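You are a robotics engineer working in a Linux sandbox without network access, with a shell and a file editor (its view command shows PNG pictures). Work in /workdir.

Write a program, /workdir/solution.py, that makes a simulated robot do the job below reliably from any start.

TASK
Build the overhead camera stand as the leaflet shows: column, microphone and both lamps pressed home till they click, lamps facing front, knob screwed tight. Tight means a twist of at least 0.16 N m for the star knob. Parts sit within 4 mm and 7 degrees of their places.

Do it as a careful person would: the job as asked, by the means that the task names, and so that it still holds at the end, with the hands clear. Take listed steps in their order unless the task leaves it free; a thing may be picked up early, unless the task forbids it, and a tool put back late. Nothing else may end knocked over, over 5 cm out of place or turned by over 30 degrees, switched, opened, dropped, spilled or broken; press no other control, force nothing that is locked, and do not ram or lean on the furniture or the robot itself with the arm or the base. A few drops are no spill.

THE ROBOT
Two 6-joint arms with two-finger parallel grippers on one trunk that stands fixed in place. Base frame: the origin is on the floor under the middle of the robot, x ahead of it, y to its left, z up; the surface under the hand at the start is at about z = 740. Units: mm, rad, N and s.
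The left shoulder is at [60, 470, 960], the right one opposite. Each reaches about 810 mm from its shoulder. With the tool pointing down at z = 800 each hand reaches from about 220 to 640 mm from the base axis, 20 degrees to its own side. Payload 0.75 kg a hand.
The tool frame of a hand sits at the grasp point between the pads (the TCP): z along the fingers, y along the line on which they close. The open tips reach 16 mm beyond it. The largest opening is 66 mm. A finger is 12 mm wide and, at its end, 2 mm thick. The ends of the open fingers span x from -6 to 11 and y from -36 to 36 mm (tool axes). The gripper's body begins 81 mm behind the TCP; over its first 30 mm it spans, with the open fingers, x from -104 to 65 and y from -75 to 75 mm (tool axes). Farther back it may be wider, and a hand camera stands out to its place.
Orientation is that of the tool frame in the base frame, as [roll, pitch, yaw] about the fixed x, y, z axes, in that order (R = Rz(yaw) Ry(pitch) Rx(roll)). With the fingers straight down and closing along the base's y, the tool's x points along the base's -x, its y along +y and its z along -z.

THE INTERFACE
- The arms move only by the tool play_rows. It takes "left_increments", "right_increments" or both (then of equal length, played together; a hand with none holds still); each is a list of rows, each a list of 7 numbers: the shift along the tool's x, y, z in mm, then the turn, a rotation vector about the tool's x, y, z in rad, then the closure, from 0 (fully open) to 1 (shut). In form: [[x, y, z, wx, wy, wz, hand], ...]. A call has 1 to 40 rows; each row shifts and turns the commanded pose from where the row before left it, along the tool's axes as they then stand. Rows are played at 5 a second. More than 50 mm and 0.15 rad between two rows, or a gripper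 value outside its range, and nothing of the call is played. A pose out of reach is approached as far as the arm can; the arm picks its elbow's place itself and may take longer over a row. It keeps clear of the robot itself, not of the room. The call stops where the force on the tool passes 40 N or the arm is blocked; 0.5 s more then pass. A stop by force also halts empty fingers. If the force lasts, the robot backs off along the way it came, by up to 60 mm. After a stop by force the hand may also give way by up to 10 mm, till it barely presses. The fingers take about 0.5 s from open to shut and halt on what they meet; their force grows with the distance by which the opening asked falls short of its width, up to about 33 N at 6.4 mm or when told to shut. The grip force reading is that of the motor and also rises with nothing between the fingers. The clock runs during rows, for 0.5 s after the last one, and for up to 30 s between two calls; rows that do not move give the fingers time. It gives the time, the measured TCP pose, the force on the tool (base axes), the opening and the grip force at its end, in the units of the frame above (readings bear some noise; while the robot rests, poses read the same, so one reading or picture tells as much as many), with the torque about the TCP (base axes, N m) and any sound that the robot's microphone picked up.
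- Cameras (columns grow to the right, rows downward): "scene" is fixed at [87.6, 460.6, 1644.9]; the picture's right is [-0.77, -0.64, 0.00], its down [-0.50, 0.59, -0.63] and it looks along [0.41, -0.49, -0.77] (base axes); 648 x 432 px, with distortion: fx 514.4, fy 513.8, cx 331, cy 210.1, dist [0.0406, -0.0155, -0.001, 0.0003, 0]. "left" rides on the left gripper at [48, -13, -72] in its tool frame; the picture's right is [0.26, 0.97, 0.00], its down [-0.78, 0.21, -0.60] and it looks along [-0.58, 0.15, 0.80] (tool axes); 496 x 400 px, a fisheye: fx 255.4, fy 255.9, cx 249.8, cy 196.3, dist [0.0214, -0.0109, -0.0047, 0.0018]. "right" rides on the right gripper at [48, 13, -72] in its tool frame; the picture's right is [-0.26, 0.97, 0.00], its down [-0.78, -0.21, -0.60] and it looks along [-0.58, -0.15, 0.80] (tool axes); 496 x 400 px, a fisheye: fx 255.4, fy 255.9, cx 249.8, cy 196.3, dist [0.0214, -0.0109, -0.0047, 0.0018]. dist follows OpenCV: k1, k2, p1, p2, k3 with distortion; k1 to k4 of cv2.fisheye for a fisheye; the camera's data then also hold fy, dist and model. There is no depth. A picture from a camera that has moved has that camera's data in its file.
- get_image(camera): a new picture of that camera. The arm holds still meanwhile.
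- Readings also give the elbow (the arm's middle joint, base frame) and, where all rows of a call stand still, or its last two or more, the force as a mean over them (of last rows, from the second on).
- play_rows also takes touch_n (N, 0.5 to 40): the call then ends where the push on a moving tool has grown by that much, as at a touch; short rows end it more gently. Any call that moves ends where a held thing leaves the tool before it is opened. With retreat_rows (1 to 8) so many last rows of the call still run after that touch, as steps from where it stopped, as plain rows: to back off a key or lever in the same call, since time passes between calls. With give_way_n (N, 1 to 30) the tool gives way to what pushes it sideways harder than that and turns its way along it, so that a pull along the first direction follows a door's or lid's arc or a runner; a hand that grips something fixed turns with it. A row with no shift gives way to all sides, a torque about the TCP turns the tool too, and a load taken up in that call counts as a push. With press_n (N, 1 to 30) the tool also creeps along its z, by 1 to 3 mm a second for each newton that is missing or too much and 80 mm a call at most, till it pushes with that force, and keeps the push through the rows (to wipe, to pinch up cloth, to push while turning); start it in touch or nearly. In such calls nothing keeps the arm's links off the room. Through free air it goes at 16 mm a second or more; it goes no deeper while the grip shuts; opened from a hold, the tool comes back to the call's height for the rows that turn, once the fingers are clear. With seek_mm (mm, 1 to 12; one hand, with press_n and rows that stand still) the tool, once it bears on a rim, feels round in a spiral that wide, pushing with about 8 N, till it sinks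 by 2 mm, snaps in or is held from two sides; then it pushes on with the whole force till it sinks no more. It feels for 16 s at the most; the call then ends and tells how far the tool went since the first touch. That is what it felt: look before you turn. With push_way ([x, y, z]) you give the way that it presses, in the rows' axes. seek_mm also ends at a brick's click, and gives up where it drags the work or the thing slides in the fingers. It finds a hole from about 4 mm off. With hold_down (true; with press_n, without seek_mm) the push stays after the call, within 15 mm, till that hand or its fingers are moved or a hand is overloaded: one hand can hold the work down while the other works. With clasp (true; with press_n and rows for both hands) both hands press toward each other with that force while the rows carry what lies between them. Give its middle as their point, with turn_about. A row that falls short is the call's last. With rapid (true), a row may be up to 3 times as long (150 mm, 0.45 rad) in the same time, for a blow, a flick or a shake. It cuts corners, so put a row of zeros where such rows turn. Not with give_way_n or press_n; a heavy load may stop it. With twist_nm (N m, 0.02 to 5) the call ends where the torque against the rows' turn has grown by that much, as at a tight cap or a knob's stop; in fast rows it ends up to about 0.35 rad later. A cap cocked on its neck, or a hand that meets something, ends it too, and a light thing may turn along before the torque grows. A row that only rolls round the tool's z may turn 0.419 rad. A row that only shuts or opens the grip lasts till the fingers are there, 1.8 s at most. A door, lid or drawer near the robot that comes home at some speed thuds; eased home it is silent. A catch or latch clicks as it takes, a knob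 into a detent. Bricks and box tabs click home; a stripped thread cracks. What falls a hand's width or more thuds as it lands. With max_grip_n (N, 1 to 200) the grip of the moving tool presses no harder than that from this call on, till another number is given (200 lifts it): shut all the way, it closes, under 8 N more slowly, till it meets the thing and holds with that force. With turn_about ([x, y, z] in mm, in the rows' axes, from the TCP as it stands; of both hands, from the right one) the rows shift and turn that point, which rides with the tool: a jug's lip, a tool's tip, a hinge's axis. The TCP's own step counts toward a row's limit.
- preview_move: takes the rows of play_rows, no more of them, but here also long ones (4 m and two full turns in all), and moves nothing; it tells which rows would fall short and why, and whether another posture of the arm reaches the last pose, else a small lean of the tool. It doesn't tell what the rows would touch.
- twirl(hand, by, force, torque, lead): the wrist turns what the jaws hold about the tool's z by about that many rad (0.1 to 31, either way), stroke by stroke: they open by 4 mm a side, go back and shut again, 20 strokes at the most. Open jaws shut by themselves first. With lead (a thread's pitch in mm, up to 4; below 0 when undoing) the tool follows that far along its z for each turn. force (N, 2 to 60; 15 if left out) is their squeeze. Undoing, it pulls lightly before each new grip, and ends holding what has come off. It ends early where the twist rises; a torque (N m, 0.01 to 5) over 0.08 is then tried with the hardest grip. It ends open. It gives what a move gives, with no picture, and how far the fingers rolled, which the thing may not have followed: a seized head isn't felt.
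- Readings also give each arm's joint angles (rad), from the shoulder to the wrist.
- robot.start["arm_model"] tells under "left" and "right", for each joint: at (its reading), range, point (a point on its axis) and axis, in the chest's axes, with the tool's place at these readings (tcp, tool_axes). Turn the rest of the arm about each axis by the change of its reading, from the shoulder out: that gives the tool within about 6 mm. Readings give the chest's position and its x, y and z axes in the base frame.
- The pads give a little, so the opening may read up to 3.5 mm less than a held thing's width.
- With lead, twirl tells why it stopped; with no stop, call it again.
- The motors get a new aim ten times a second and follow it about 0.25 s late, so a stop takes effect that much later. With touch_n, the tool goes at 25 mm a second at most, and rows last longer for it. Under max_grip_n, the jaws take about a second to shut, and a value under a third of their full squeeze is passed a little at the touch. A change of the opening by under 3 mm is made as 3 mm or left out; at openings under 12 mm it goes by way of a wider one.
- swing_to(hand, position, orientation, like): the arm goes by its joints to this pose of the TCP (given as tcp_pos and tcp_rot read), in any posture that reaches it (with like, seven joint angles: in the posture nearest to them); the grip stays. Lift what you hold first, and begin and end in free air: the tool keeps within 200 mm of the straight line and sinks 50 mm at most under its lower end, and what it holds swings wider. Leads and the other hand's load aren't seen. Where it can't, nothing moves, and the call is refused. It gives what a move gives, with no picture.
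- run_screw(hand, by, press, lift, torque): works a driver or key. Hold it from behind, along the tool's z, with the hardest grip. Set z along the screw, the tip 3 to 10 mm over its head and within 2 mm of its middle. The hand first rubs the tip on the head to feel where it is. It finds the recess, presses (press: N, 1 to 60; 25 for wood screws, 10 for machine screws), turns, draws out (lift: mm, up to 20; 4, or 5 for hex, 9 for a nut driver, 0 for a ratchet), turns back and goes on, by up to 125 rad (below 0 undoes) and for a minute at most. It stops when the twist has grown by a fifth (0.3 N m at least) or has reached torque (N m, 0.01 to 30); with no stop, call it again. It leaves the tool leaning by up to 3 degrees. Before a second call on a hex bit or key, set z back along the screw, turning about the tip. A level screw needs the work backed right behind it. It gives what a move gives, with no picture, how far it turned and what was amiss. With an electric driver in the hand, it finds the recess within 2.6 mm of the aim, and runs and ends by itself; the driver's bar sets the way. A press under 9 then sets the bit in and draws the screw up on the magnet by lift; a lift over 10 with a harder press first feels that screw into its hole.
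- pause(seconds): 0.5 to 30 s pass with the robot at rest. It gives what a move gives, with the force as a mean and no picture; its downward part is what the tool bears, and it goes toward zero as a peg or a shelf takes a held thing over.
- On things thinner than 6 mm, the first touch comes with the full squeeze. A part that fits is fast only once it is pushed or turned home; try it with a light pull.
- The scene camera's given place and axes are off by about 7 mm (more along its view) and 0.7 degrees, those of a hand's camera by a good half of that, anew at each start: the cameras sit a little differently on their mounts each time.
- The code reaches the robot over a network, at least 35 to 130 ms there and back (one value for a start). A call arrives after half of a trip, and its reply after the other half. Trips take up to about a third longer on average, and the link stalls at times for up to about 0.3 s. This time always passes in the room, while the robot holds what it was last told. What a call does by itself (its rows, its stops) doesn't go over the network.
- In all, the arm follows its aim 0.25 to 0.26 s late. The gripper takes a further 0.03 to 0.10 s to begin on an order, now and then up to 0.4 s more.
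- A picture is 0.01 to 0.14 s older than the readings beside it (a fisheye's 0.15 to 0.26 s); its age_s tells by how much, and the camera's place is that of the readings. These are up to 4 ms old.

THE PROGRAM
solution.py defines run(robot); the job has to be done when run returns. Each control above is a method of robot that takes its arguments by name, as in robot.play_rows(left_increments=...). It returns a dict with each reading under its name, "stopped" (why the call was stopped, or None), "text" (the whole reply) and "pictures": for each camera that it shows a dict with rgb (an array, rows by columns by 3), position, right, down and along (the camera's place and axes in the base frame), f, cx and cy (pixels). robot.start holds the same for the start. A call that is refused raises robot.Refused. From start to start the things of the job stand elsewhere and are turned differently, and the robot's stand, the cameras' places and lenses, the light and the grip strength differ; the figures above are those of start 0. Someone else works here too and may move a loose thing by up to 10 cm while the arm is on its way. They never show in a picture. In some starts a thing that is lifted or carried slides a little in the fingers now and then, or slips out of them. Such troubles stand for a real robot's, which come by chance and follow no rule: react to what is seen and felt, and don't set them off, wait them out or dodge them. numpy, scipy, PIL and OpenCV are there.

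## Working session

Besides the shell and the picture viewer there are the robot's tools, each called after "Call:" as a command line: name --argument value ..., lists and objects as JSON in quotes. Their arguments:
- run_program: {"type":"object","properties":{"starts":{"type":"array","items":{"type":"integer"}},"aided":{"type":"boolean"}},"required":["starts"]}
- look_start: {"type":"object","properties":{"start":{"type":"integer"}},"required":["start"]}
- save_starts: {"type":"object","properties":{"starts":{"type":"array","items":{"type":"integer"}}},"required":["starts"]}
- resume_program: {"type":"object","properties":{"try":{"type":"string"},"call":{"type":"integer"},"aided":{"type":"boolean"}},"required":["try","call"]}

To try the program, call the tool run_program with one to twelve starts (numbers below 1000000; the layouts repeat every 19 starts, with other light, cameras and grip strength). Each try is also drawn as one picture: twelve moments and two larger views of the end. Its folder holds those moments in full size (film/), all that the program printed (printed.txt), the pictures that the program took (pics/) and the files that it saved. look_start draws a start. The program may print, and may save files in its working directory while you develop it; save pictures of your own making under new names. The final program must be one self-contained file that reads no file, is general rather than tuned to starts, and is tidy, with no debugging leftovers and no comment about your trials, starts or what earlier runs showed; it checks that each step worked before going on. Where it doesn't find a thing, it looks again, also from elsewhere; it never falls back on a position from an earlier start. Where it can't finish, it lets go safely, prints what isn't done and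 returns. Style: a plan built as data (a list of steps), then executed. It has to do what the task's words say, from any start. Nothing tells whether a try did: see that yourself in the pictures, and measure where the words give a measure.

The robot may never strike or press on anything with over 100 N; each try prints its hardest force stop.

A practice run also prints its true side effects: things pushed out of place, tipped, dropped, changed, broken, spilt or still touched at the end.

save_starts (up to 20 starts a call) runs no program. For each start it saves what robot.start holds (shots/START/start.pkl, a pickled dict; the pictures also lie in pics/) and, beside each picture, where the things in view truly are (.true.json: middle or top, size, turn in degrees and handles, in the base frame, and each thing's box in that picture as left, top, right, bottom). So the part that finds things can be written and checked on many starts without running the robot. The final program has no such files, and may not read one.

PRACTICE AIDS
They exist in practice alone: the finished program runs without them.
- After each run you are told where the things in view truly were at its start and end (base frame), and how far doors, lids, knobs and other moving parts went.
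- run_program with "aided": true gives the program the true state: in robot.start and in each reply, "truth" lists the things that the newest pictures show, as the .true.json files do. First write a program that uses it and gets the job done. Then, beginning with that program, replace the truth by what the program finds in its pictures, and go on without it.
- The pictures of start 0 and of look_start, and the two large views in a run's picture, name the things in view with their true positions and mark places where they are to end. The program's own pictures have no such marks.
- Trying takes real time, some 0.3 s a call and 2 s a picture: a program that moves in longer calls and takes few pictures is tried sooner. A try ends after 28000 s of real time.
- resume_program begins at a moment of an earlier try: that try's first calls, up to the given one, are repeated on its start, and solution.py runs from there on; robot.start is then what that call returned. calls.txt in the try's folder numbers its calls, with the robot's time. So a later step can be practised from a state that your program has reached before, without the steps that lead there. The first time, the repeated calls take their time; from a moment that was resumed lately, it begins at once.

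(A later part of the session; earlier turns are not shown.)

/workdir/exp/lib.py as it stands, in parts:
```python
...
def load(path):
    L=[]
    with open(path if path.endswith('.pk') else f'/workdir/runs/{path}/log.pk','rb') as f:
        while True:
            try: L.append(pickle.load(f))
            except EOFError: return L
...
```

```bash
cd /workdir && cat src/e_parts.py src/f_world.py
```

```text
# ---------------------------------------------------------------- the kit
# Every part has z up from its foot and its front toward -y, as it sits in the finished stand.
TABLE, BOARD = 740.0, 18.0


def kit_shapes():
    kit = {name: Shape() for name in ('base', 'battery', 'column', 'short spacer', 'long spacer', 'lamp bar',
                                      'lamp', 'boom', 'knob', 'counterweight', 'microphone', 'camera')}
    kit['board'] = Shape(3.0)
    kit['board'].box(0, 0, 250, 250, 0, BOARD, 'wood', foot=0.5)
    s = kit['base']
    s.box(0, 0, 160, 140, 0, 16, 'dark', fillet=5.5, foot=0.5)
    s.box(0, 20, 39.6, 39.6, 16, 52, 'dark', hole=(20.6, 20.6, 16))
    s.box(50, -45, 54, 31, 16, 33, 'dark', hole=(48, 25, 16))
    kit['battery'].box(0, 0, 44, 22, 0, 75, 'teal', fillet=4)
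    kit['column'].box(0, 0, 20, 20, 0, 146, 'metal')
    kit['column'].drum(0, 0, 3.8, 146, 160, 'metal', side=0.5, top=0.5)
    kit['short spacer'].box(0, 0, 29.6, 29.6, 0, 22, 'orange', hole=(21, 21, -1))
    kit['long spacer'].box(0, 0, 29.6, 29.6, 0, 40, 'dark', hole=(21, 21, -1))
    s = kit['lamp bar']
    s.box(0, 0, 194, 36, 0, 12, 'metal')
    s.box(0, 0, 31, 31, 12, 26, 'metal', hole=(22.6, 22.6, -1))
    for x in (-78, 78):
        s.box(x, 0, 9, 9, 12, 20, 'metal', weight=0.6)
    kit['lamp'].box(0, 0, 36, 28, 0, 36, 'dark', fillet=2)
    kit['lamp'].patch((-15.3, -14, 5.2), (15.3, -14, 32.6), 'light')
    s = kit['boom']
    s.box(0, -4, 36, 166, 0, 12, 'metal')
    s.box(0, 0, 31, 31, 12, 26, 'metal', hole=(22.6, 22.6, -1))
    s.drum(0, 59.5, 4.8, 12, 29.5, 'metal')
    s.drum(0, -55.3, 3.6, 12, 20, 'metal')
    s.box(0, -113, 70, 52, 0, 16, 'dark', hole=(64.6, 46.6, 4))
    s.ring(11.7, -113, 4, 12.8, 1, -1)
    s = kit['knob']
    s.drum(0, 0, 17.2, 14, 27, 'red', fillet=2.5)
    s.drum(0, 0, 16.1, 0, 3.7, 'dark')
    s.drum(0, 0, 8, 3.7, 14, 'dark', top=0, foot=0)
    kit['counterweight'].drum(0, 0, 17.9, 0, 24, 'yellow', bore=5.0)
    kit['microphone'].drum(0, 0, 7.7, 0, 26.3, 'dark', top=0)
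    kit['microphone'].ball(34.3, 11.2, 'metal')
    s = kit['camera']
    s.box(0, 0, 60, 42, 0, 28, 'white', fillet=3)
    s.patch((-26.2, -15.9, 28), (14.2, 15.9, 28), None)
    s.drum(12, 0, 11, -11, 0, 'dark', top=0)
    for y in (-11.5, 0, 11.5):
        s.drum(21.8, y, 3.3, 27, 28.1, 'red' if y > 0 else None, foot=0, side=0)
    return kit


SHAPES = kit_shapes()

# For each kind: how many times it looks the same in a full turn (0 if round), and the ways
# in which it can lie, each as a turn from upright about its own x or y.
UPRIGHT, ON_BACK, ON_FRONT, ON_SIDE, OTHER_SIDE, INVERTED = (EX, 0), (EX, -90), (EX, 90), (EY, 90), (EY, -90), (EY, 180)
HABITS = {
    'board': (4, [UPRIGHT]),
    'base': (1, [UPRIGHT]),
    'boom': (1, [UPRIGHT, INVERTED, ON_SIDE, OTHER_SIDE]),
    'lamp bar': (2, [UPRIGHT, INVERTED, ON_BACK]),
    'camera': (1, [UPRIGHT, INVERTED, ON_BACK, ON_FRONT, ON_SIDE, OTHER_SIDE]),
    'battery': (2, [UPRIGHT, ON_BACK, ON_SIDE]),
    'knob': (0, [UPRIGHT, INVERTED, ON_BACK]),
    'counterweight': (0, [UPRIGHT, ON_BACK, (EX, 40)]),
    'short spacer': (4, [UPRIGHT, ON_BACK]),
    'column': (4, [UPRIGHT, ON_BACK]),
    'lamp': (1, [UPRIGHT, ON_BACK, ON_FRONT]),
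    'long spacer': (4, [UPRIGHT, ON_BACK]),
    'microphone': (0, [UPRIGHT, (EX, 85)]),
}


def stances(kind):
    """The poses in which a part can lie on the plane z = 0, with its middle over the origin."""
    shape, poses = SHAPES[kind], []
    for axis, degrees in HABITS[kind][1]:
        T = pose(R=turn(axis, degrees))
        foot = carry(T, shape.skin())[:, 2].min() if degrees else 0.0
        poses.append(shifted(T, -carry(T, np.mean(shape.bounds(), axis=0)) * [1, 1, 0] - foot * EZ))
    return poses


# ---------------------------------------------------------------- the gripper
def finger_pieces(opening):
    """Corner points of the convex pieces that make up both fingers, in the tool's axes."""
    heel = [(-32.5, 8.5, -68.5), (-12.4, 35.4, -68.5)]
    wedge = [(x, y, 16) for x in (-1.8, 7.9) for y in (0.1, 1.6)] + [(18.5, 24.8, -37), (15.9, 4.8, -28.8)]
    bulge = [(16.6 + 10 * np.cos(a), y, -49.4 + 10 * np.sin(a)) for a in np.arange(12) * np.pi / 6 for y in (7.8, 26.4)]
    carriage = list(product((-32, 20), (6, 45), (-66, -80)))
    return [(np.array(piece) + [0, opening / 2, 0]) * [1, side, 1]
            for piece in (wedge + heel, bulge + heel, bulge + carriage) for side in (-1, 1)]


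def fingers_shape(opening, camera):
    """The outline of the fingers' pointed ends."""
    shape = Shape(1.5)
    for piece in finger_pieces(opening)[:2]:
        for a, b in rim(piece, camera):
            low, high = sorted((a, b), key=lambda p: p[2])
            if high[2] > 0:
                low = high + (low - high) * min(1.0, 42 / max(high[2] - low[2], 1))
                sight = unit(camera[:3, 3] - high)
                shape.line(low, high, sight, sight)
    return shape


def mask_fingers(view):
    tool = view.T @ inv(view.arm.mount)
    mask = np.zeros_like(view.free)
    share = np.linspace(0, 1, 8)[:, None]
    for piece in finger_pieces(view.opening):
        border = np.vstack([a + share * (b - a) for a, b in rim(piece, view.arm.mount)])
        cv2.fillPoly(mask, [np.rint(view.pixels(carry(tool, border))).astype(np.int32)], 1)
    view.free[cv2.dilate(mask, cv2.getStructuringElement(cv2.MORPH_ELLIPSE, (11, 11))) > 0] = 0


# ---------------------------------------------------------------- what is known of the bench
class Thing:
    """A part or a board. Its pose is kept relative to what carries it: a hand, a part, or nothing."""

    def __init__(self, name, kind=None):
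        self.name, self.kind = name, kind or name
        self.shape = SHAPES[self.kind]
        self.parent, self.local = None, None

    @property
    def T(self):
        return self.local if self.parent is None else self.parent.T @ self.local

    @property
    def middle(self):
        return carry(self.T, np.mean(self.shape.bounds(), axis=0))


class Belief:
    """A Kalman filter over the arms' joint errors, the cameras' mounts and the things' poses."""

    def __init__(self, arms, things):
        self.arms, self.things = arms, things
        keys = [*arms, *[(arm, 'mount') for arm in arms], *things]
        self.slot = {key: slice(6 * i, 6 * i + 6) for i, key in enumerate(keys)}
        self.P = np.eye(6 * len(keys))
        for arm in arms:
            self.forget(arm, np.full(6, 0.035))
            self.forget((arm, 'mount'), spread(4.5, 4.5, 0.35, 0.35))

    def forget(self, key, sigma):
        i = self.slot[key]
        self.P[i, :], self.P[:, i] = 0, 0
        self.doubt(key, sigma)

    def doubt(self, key, sigma, axes=None):
        M = np.diag(sigma) if axes is None else np.kron(np.eye(2), axes) * sigma
        self.P[self.slot[key], self.slot[key]] += M @ M.T

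    def put(self, thing, T, sigma, parent=None):
        thing.parent, thing.local = parent, T if parent is None else inv(parent.T) @ T
        self.forget(thing, sigma)

    def bodies(self, *without):
        return [(t.shape, t.T) for t in self.things if t.local is not None and t not in without]

    def aim(self, view):
        view.T = view.arm.chain(view.q + view.arm.offset)[0] @ view.arm.mount

    def effect(self, view, thing, origin):
        """How errors in the state show as a nudge of a thing (or the fingers) in front of a camera."""
        A = np.zeros((6, len(self.P)))
        tool, J = view.arm.chain(view.q + view.arm.offset)[:2]
        A[:, self.slot[view.arm, 'mount']] = -lever(origin - view.T[:3, 3]) @ np.kron(np.eye(2), tool[:3, :3])
        while isinstance(thing, Thing):
            axes = np.eye(3) if thing.parent is None else thing.parent.T[:3, :3]
            A[:, self.slot[thing]] = lever(origin - thing.T[:3, 3]) @ np.kron(np.eye(2), axes)
            thing = thing.parent
        if thing is not view.arm:
            A[:, self.slot[view.arm]] = -lever(origin - tool[:3, 3]) @ J
        return A

    def cover(self, view, thing):
        A = self.effect(view, thing, thing.T[:3, 3])
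        return A @ self.P @ A.T

    def learn(self, view, thing, fit):
        """Take in a fit of a thing, or of an arm's own fingers."""
        seen = inv(view.T) @ fit.T
        A = self.effect(view, thing, fit.T[:3, 3])
        cover = A @ self.P @ A.T
        gain = self.P @ A.T @ np.linalg.inv(cover)
        for _ in range(2):
            change = gain @ gap(view.T @ seen, thing.T)
            for arm in self.arms:
                arm.offset = arm.offset + change[self.slot[arm]]
                arm.mount = nudged(arm.mount, change[self.slot[arm, 'mount']])
            for t in self.things:
                if t.local is not None:
                    t.local = nudged(t.local, change[self.slot[t]])
            self.aim(view)
        self.P -= gain @ (cover - np.linalg.inv(np.linalg.inv(cover) + fit.knowledge)) @ gain.T
        self.P = (self.P + self.P.T) / 2

    def snapshot(self):
        return (self.P.copy(), [(a.offset, a.mount) for a in self.arms], [(t.parent, t.local) for t in self.things])

    def restore(self, snapshot):
        self.P = snapshot[0].copy()
        for arm, state in zip(self.arms, snapshot[1]):
            arm.offset, arm.mount = state
        for t, state in zip(self.things, snapshot[2]):
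            t.parent, t.local = state

    def see(self, view, thing, guess=None, least=0.3):
        """Fit a thing in a picture and, if it is plainly there, learn from the fit."""
        self.aim(view)
        fit = view.align(thing.shape, thing.T, self.cover(view, thing), self.bodies(thing), guess)
        if fit is None or fit.share < 0.2:
            return None
        fit.good = fit.score > least and fit.edges > 0.4 and fit.surprise < 6
        if fit.good:
            self.learn(view, thing, fit)
        return fit

    def floor(self, points):
        """The height of the table or board under each point."""
        z = np.full(len(points), TABLE)
        for t in self.things:
            if t.kind == 'board' and t.local is not None:
                z[np.abs(carry(inv(t.T), points)[:, :2]).max(1) < 125] = TABLE + BOARD
        return z

    def guesses(self, thing, views, centre, radius, lying=None, count=8):
        """Poses near a place at which the pictures have a thing's colours."""
        cell, size = 4.0, norm(np.ptp(thing.shape.corners(), axis=0))
        axes = [np.arange(max(c - radius, lo) - size / 2, min(c + radius, hi) + size / 2, cell)
                for c, lo, hi in zip(centre, (190, -680), (780, 680))]
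        grid = np.stack([*np.meshgrid(*axes, indexing='ij'), np.zeros([len(a) for a in axes])], -1)
        level = thing.kind in ('board', 'base')
        grid[..., 2] = TABLE if level else self.floor(grid.reshape(-1, 3)).reshape(grid.shape[:2])
        core, others, pad = thing.shape.core(90 if level else 40), self.bodies(thing), int(size / 2 / cell) + 2
        for view in views:
            self.aim(view)
        ratings = {paint: [view.unexplained(paint, others) for view in views] for paint in {p for _, p in core}}
        layers = {}

        def layer(paint, height):
            if (paint, height) not in layers:
                total, seen = 0.02 * 255 * 0.3, 0.02
                for view, rating in zip(views, ratings[paint]):
                    uv = view.pixels(grid + height * EZ).astype(np.float32)
                    free = cv2.remap(view.free, uv, None, cv2.INTER_NEAREST)
                    total, seen = total + cv2.remap(rating, uv, None, cv2.INTER_LINEAR) * free, seen + free
                layers[paint, height] = np.pad(np.float32(total / seen / 255), pad)
            return layers[paint, height]

        found, fold = [], HABITS[thing.kind][0]
        for number, stance in enumerate(stances(thing.kind)):
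            if lying is not None and lying != (number > 0):
                continue
            period = 360 if number else 360 / fold if fold else 1
            for yaw in np.arange(0, period, 20 if size < 100 else 5):
                T = flat(0, 0, 0, yaw) @ stance
                score = np.zeros(grid.shape[:2], np.float32)
                for point, paint in core:
                    x, y, z = carry(T, point)
                    i, j = pad + round(x / cell), pad + round(y / cell)
                    score += layer(paint, 7 * int(z / 7) + 3)[i:i + score.shape[0], j:j + score.shape[1]]
                score = cv2.GaussianBlur(score, (0, 0), 0.8) / len(core)
                for _ in range(2):
                    i, j = np.unravel_index(score.argmax(), score.shape)
                    found.append((score[i, j], number, yaw, period, shifted(T, grid[i, j])))
                    score[max(i - 7, 0):i + 8, max(j - 7, 0):j + 8] = 0
        kept = []
        for score, number, yaw, period, T in sorted(found, key=lambda f: -f[0]):
            if score > 0.25 and not any(n == number and abs(wrap(yaw - y, period)) < min(25, 2500 / size)
                                        and apart(T, other)[0] < 25 for n, y, other in kept):
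                kept.append((number, yaw, T))
        return [T for _, _, T in kept[:count]]

    def weigh(self, thing, views, guess):
        """Take a thing to be near a guessed pose, and rate that by the pictures."""
        size = norm(np.ptp(thing.shape.corners(), axis=0))
        level = thing.kind in ('board', 'base')
        tilt = 0.1 if level else 1.5 if tilt_of(guess) < 1 else 6
        self.put(thing, guess, spread(25, 0.3 if level else 8, tilt, min(25, 1500 / size)))
        shown = [(v.marks(thing.shape, guess, self.bodies(thing)), v) for v in views]
        shown = sorted([(m.weight.sum() * m.share, v) for m, v in shown if m.share > 0.25], key=lambda s: -s[0])
        total, count, shares = 0.0, 1e-6, 0.0
        for i, (_, view) in enumerate(shown[:3]):
            fit = self.see(view, thing, None if i else guess, least=0.15)
            if fit is not None:
                total += fit.count * fit.score / (1 + fit.spill)
                count, shares = count + fit.count, shares + fit.share
                if total / count < 0.2:
                    break
        return total / count * min(1.0, 0.55 + 0.55 * shares)

    def find(self, thing, views, centre=(480, 0), radius=700):
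        """Search the pictures for a thing. Tells whether it was found."""
        thing.parent, thing.local = None, None
        before, best, after = self.snapshot(), 0.0, None
        for lying in (False, True):
            for guess in self.guesses(thing, views, centre, radius, lying, 14 if lying else 6) if best < 0.62 else []:
                score = self.weigh(thing, views, guess) - 0.03 * lying
                if score > best:
                    best, after = score, self.snapshot()
                self.restore(before)
        thing.score = best
        if best > 0.33:
            self.restore(after)
        return best > 0.33
```

```bash
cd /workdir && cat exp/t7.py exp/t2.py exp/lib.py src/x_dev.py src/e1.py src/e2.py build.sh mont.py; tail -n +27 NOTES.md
```

```text
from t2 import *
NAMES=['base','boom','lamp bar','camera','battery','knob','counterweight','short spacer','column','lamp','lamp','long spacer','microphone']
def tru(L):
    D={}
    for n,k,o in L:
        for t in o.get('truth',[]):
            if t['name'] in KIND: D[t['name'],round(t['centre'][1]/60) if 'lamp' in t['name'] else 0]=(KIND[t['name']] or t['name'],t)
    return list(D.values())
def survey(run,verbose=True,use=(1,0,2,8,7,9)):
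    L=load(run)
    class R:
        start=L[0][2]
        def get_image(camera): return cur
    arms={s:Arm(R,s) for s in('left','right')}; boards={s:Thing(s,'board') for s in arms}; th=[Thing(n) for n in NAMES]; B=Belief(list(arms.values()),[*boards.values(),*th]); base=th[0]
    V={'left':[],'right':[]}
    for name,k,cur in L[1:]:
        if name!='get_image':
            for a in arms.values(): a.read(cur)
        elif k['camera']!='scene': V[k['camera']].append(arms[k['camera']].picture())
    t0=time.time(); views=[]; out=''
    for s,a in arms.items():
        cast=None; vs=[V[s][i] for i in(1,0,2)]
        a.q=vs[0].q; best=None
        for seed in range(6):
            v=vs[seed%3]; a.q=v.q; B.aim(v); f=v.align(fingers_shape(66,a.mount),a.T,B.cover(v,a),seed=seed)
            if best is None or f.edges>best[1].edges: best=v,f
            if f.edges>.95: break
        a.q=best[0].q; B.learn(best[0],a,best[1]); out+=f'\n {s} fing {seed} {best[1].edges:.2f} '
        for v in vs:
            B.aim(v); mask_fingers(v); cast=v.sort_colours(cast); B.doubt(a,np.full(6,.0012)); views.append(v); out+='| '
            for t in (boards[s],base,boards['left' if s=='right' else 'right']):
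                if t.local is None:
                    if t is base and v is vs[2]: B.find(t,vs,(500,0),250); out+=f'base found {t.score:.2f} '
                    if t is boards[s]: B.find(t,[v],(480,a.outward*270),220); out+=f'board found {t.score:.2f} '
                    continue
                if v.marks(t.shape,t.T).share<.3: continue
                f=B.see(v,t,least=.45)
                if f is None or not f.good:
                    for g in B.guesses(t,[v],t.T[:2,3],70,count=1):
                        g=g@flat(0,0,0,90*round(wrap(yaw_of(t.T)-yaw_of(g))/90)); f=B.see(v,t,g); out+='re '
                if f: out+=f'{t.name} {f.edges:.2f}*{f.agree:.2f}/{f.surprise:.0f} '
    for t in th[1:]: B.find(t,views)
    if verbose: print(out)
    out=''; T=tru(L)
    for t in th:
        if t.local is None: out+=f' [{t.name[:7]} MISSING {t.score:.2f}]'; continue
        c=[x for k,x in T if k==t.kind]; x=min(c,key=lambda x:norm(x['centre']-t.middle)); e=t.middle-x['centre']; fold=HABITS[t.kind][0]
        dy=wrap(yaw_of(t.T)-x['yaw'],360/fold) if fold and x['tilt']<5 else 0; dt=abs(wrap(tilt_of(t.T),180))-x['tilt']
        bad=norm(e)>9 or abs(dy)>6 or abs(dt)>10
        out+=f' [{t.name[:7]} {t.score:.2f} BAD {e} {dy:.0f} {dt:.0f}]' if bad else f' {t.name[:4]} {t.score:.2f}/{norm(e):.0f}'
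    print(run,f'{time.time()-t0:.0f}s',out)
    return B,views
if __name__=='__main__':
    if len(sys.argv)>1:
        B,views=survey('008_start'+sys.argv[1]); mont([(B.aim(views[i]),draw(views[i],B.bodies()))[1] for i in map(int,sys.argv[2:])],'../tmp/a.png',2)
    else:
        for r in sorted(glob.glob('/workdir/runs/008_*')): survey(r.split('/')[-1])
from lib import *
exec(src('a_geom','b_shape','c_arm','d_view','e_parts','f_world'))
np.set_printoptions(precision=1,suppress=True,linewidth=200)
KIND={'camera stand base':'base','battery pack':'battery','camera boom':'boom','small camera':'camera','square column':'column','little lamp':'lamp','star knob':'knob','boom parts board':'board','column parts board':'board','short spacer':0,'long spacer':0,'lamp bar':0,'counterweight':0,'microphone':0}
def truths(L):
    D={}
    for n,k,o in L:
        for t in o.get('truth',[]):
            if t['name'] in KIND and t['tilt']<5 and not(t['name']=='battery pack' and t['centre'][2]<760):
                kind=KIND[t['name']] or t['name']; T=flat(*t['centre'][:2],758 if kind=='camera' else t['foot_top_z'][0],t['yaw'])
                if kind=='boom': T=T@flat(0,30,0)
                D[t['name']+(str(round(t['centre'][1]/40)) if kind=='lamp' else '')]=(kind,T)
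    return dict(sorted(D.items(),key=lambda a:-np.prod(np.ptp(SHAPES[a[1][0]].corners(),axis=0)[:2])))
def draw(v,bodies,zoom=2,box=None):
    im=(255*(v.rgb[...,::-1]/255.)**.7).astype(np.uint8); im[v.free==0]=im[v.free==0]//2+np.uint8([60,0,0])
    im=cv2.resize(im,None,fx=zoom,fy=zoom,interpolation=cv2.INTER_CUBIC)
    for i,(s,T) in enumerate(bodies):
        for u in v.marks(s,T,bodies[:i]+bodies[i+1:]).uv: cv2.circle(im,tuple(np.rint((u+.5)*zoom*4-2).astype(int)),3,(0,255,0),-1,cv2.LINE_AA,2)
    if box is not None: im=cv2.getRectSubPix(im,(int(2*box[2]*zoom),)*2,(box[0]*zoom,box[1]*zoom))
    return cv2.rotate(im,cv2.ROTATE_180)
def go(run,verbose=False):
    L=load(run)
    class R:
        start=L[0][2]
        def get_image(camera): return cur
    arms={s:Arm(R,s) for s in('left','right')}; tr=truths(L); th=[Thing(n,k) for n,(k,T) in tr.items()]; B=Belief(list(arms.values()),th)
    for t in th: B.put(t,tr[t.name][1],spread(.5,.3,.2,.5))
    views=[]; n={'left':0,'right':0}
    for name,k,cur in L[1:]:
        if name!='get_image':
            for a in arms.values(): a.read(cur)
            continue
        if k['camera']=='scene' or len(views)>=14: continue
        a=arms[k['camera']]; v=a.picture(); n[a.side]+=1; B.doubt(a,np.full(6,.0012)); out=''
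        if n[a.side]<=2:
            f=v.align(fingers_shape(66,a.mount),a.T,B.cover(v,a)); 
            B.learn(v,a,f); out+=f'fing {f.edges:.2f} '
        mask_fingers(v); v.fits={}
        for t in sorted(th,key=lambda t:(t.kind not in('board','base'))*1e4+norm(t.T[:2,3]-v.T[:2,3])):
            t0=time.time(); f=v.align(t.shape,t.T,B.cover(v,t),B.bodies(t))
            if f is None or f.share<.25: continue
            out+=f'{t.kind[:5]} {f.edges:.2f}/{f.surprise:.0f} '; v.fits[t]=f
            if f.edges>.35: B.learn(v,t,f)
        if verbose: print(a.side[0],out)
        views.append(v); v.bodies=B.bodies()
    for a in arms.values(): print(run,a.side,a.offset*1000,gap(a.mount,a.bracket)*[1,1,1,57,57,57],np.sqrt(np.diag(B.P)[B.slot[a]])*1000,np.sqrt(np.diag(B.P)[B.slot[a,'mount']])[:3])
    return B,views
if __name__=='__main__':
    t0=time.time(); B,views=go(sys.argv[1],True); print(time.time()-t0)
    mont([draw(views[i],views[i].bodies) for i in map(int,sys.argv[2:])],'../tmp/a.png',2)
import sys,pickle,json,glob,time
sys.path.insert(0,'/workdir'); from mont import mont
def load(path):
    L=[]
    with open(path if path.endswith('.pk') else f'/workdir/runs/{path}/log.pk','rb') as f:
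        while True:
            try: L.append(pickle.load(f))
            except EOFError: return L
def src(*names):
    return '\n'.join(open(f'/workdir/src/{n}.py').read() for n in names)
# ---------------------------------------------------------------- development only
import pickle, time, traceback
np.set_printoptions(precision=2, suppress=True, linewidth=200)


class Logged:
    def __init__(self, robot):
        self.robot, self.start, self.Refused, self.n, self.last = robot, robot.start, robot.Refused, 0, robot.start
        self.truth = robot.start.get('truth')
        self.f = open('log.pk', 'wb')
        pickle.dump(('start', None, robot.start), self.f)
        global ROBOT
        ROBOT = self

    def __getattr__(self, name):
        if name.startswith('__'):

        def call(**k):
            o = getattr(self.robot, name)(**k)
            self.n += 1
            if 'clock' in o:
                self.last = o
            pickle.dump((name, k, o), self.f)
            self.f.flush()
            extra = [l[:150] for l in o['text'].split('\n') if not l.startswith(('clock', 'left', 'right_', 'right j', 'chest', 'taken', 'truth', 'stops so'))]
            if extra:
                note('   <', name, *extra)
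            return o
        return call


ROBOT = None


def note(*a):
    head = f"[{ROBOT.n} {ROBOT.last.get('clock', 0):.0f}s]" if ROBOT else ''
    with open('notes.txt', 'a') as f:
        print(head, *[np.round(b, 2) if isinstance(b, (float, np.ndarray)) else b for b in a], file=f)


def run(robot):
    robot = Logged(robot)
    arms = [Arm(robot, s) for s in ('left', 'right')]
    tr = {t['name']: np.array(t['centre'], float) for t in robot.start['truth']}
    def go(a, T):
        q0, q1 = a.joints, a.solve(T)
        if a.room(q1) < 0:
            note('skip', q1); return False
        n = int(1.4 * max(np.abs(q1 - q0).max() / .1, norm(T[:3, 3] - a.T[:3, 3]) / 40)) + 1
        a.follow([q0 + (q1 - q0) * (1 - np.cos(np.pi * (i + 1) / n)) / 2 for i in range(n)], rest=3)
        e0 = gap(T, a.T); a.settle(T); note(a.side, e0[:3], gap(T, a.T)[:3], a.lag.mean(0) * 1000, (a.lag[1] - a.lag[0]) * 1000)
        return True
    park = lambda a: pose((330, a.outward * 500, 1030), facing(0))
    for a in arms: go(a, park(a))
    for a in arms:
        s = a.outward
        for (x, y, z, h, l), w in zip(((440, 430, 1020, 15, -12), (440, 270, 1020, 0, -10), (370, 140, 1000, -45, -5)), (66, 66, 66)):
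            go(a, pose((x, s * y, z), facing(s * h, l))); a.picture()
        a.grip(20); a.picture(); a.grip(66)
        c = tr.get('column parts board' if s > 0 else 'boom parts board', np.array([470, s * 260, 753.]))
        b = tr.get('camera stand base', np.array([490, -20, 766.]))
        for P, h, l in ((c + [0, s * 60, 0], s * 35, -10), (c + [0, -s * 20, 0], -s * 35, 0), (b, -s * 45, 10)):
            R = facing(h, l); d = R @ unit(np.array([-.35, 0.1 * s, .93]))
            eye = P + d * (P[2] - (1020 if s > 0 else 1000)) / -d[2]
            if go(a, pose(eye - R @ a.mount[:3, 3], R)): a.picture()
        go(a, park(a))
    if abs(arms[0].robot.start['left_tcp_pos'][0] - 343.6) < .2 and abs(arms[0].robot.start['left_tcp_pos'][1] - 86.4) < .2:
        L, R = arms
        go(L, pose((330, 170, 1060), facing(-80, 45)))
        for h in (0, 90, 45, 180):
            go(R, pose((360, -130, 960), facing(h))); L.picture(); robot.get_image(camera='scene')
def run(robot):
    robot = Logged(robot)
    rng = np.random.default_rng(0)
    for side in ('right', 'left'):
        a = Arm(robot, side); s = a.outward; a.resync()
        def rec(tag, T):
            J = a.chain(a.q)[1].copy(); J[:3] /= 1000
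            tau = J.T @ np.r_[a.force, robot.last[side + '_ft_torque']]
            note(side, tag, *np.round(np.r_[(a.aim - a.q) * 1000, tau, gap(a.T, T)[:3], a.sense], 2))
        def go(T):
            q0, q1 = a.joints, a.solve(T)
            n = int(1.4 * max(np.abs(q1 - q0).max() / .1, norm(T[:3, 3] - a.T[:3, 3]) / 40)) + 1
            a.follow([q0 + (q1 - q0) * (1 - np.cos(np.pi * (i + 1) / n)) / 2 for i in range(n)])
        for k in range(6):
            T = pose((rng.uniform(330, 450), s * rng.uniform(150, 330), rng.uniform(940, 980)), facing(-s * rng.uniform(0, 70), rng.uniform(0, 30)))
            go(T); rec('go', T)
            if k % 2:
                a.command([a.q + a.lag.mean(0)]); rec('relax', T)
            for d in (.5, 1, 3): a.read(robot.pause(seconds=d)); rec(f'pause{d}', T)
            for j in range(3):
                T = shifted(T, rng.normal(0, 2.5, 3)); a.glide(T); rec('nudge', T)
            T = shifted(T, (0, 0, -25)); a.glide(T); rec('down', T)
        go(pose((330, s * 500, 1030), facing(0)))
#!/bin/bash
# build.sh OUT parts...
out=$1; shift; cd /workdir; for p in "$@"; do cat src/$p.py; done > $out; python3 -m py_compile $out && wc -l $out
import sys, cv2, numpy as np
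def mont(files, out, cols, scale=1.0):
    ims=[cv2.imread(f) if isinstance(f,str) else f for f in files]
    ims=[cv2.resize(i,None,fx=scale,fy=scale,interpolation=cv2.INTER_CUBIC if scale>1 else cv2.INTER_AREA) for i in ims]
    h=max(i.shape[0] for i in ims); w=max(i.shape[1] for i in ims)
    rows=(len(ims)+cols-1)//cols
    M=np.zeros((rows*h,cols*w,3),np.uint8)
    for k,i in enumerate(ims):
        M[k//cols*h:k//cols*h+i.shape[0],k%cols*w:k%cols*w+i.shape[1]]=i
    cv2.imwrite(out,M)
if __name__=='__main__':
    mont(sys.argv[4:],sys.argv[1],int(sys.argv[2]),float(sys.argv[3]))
```

View /workdir/start0/pics/000_scene.png

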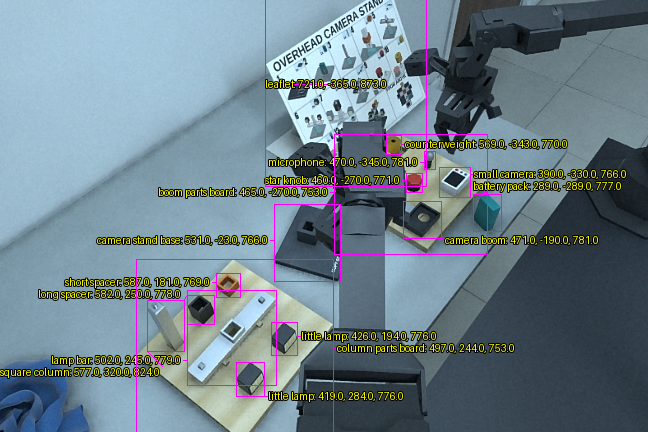

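```bash
cd /workdir && cat > exp/q2.py <<'E'
import json,glob,numpy as np
for s in range(19):
    D={}
    for f in glob.glob(f'/workdir/shots/{s}/**/*.true.json',recursive=True):
        j=json.load(open(f)); j=j if isinstance(j,list) else j.get('things',j.get('truth'))
        for t in j: D[t['name'],round(t['centre'][1]/30) if 'little' in t['name'] else 0]=t
    out=''
    for b in ('column parts board','boom parts board'):
        B=D.get((b,0))
        if not B: continue
        a=np.radians(B['yaw']); R=np.array([[np.cos(a),np.sin(a)],[-np.sin(a),np.cos(a)]])
        out+=f"\n  {b[:4]} y{B['yaw']:.0f}:"
        for (n,_),t in sorted(D.items()):
            if 'board' in n or n in('leaflet','camera stand base'): continue
            if (n in('square column','short spacer','long spacer','lamp bar','little lamp'))!=(b[0]=='c'): continue
            if n not in('square column','short spacer','long spacer','lamp bar','little lamp','battery pack','camera boom','small camera','star knob','counterweight','microphone'): continue
            p=R@(np.array(t['centre'][:2])-B['centre'][:2])
            out+=f" {n.split()[-1][:4] if 'spacer' not in n else n[:5]}({p[0]:.0f},{p[1]:.0f},{t['foot_top_z'][0]:.0f},{(t['yaw']-B['yaw']+180)%360-180:.0f}{',t%d'%t['tilt'] if t['tilt']>4 else ''})"
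    print(s,out)
E
python3 exp/q2.py
```

```text
0 
  colu y-86: bar(-1,5,766,0) lamp(45,-74,758,0) lamp(-45,-75,758,0) long (-0,85,758,0) short(69,85,758,0) colu(-70,85,744,0)
  boom y-90: pack(19,-176,740,-110) boom(-80,6,766,0) coun(73,104,758,-180) micr(75,5,758,0) came(60,-75,747,0) knob(-0,-5,758,0)
1 
  boom y-91: pack(70,85,744,0) boom(-80,6,766,0) coun(81,-166,740,88) micr(75,5,758,0) came(59,-75,747,0) knob(0,-5,758,0)
2 
  colu y-80: bar(1,5,766,0) lamp(46,-75,758,0) lamp(-45,-75,758,0) long (1,85,758,0) short(71,85,758,0) colu(-69,85,744,0)
  boom y-90: pack(167,-35,740,-98) boom(-80,6,766,0) coun(161,105,740,21) micr(75,5,758,0) came(60,-75,747,0) knob(-0,-5,758,0)
3 
  colu y-90: bar(0,5,766,0) lamp(45,-75,758,0) lamp(-45,-75,758,0) long (-137,158,740,29) short(70,85,758,0) colu(-70,85,744,0)
  boom y-90: pack(168,63,740,-119) boom(-80,6,766,0) coun(73,63,758,27) micr(75,5,758,0) came(60,-75,747,0) knob(-0,-5,758,0)
4 
  colu y-83: bar(1,5,766,0) lamp(45,-76,758,0) lamp(-45,-75,758,0) long (0,85,758,0) short(71,84,758,0) colu(-69,85,744,0)
  boom y-90: pack(70,85,744,0) boom(-80,6,766,0) coun(143,49,735,-163,t41) micr(44,-15,755,-97,t85) came(60,-75,747,0) knob(-0,-5,758,0)
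5 
  colu y-91: bar(-0,5,766,0) lamp(45,-75,758,0) lamp(-45,-76,758,0) long (-0,85,758,0) short(70,85,758,0) colu(-70,84,744,0)
  boom y-90: pack(161,98,740,156) boom(-80,6,766,0) coun(47,92,758,-88) micr(61,21,755,17,t85) came(60,-75,747,0) knob(-0,-5,758,0)
6 
  colu y-102: bar(-0,5,766,0) lamp(45,-74,758,0) lamp(-44,-75,758,0) long (-1,86,758,0) short(70,85,758,0) colu(-70,85,744,0)
  boom y-90: pack(168,16,740,88) boom(-80,6,766,0) coun(153,99,740,-139) micr(67,18,755,-155,t85) came(60,-75,747,0) knob(-0,-5,758,0)
7 
  colu y-93: bar(-0,5,766,0) lamp(46,-75,758,0) lamp(-44,-75,758,0) long (-0,85,758,0) short(70,85,758,0) colu(-71,84,744,0)
  boom y-90: pack(70,85,744,0) boom(-80,6,766,0) coun(158,69,733,-111,t90) micr(47,4,755,63,t85) came(60,-75,747,0) knob(-0,-5,758,0)
8 
  colu y-87: bar(-1,5,766,0) lamp(44,-75,758,0) lamp(-46,-75,758,0) long (0,85,758,0) short(-160,87,740,86) colu(-70,86,744,0)
  boom y-90: pack(70,85,744,0) boom(-80,6,766,0) coun(151,-57,733,-90,t90) micr(63,-9,752,-49,t84) came(60,-75,747,0) knob(-0,-5,758,0)
9 
  colu y-81: bar(-0,5,766,0) lamp(45,-74,758,0) lamp(-44,-75,758,0) long (-1,85,758,0) short(69,86,758,0) colu(-71,85,744,0)
  boom y-90: pack(70,85,744,0) boom(-80,6,766,0) coun(142,-96,735,35,t41) micr(57,21,752,-69,t84) came(60,-75,747,0) knob(-0,-5,758,0)
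10 
  boom y-90: pack(166,118,740,-99) boom(-80,7,766,0) coun(106,-160,733,178,t90) micr(63,13,755,-107,t85) came(59,-75,747,0) knob(-0,-5,758,0)
11 
  colu y-82: bar(-0,5,766,0) lamp(45,-75,758,0) lamp(-45,-74,758,0) long (-0,85,758,0) short(70,85,758,0) colu(-70,85,744,0)
  boom y-90: pack(167,-1,740,96) boom(-80,6,766,0) coun(143,-73,736,-147,t38) micr(75,5,758,0) came(60,-75,747,0) knob(-0,-5,758,0)
12 
  colu y-85: bar(0,5,766,0) lamp(46,-75,758,0) lamp(-45,-75,758,0) long (0,84,758,0) short(71,84,758,0) colu(-70,84,744,0)
  boom y-90: pack(70,85,744,0) boom(-80,6,766,0) coun(169,44,740,-33) micr(78,21,755,6,t85) came(60,-75,747,0) knob(-0,-5,758,0)
13 
  colu y-98: bar(-1,5,766,0) lamp(45,-74,758,0) lamp(-45,-75,758,0) long (-1,85,758,0) short(69,85,758,0) colu(-72,85,744,0)
  boom y-90: pack(168,38,740,-32) boom(-80,6,766,0) coun(157,-65,740,-60) micr(44,23,755,86,t85) came(60,-75,747,0) knob(-0,-5,758,0)
14 
  colu y-92: bar(-0,5,766,0) lamp(46,-74,758,0) lamp(-44,-75,758,0) long (-1,85,758,0) short(69,86,758,0) colu(-71,85,744,0)
  boom y-90: pack(167,100,740,39) boom(-80,6,766,0) coun(12,88,758,-14) micr(63,9,755,-92,t85) came(60,-75,747,0) knob(-0,-5,758,0)
15 
  colu y-86: bar(0,5,766,0) lamp(45,-75,758,0) lamp(-45,-74,758,0) long (1,85,758,0) short(71,85,758,0) colu(-69,86,744,0)
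  boom y-90: pack(70,85,744,0) boom(-80,6,766,0) coun(169,-20,740,75) micr(75,5,758,0) came(60,-75,747,0) knob(-0,-5,758,0)
16 
  colu y-91: bar(-0,5,766,0) lamp(45,-74,758,0) lamp(-45,-75,758,0) long (-0,85,758,0) short(70,85,758,0) colu(-70,85,744,0)
  boom y-90: pack(43,-158,740,50) boom(-80,6,766,0) coun(7,53,758,-32) micr(66,-3,755,-121,t85) came(60,-75,747,0) knob(-0,-5,758,0)
17 
  colu y-85: bar(-1,5,766,0) lamp(45,-74,758,0) lamp(-45,-75,758,0) long (-1,85,758,0) short(70,85,758,0) colu(-71,85,744,0)
  boom y-90: pack(70,85,744,0) boom(-80,6,766,0) coun(0,85,758,0) micr(65,-14,755,63,t85) came(60,-75,747,0) knob(10,14,758,-99)
18 
  colu y-90: bar(0,5,766,0) lamp(45,-75,758,0) lamp(-45,-75,758,0) long (0,85,758,0) short(-118,160,740,-147) colu(-70,85,744,0)
  boom y-90: pack(182,-71,740,-88,t90) boom(-80,6,766,0) coun(88,56,758,-148) micr(75,5,758,0) came(60,-75,747,0) knob(-0,-5,758,0)
```

```bash
cd /workdir/exp && python3 t7.py 22 0 1 3 4
```

```text
 left fing 0 0.99 | board found 0.72 | left 0.96*0.74/1 | left 0.94*0.79/1 base found 0.61 
 right fing 0 0.98 | board found 0.70 base 0.68*0.93/1 | right 0.89*0.72/1 | right 0.94*0.66/1 base 0.77*0.95/1 left 0.87*0.84/1 
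008_start22 14s  base 0.61/4 [boom MISSING 0.31] [lamp ba MISSING 0.11] [camera MISSING 0.15] batt 0.79/5 knob 0.77/4 coun 0.80/5 shor 0.60/6 [column MISSING 0.15] [lamp 0.33 BAD [  -8.9 -361.9    5.6] 2 84] lamp 0.77/4 [long sp 0.47 BAD [-240.1 -572.1    4.5] -28 85] [microph 0.36 BAD [293.2   9.3 -16.5] 0 0]
```

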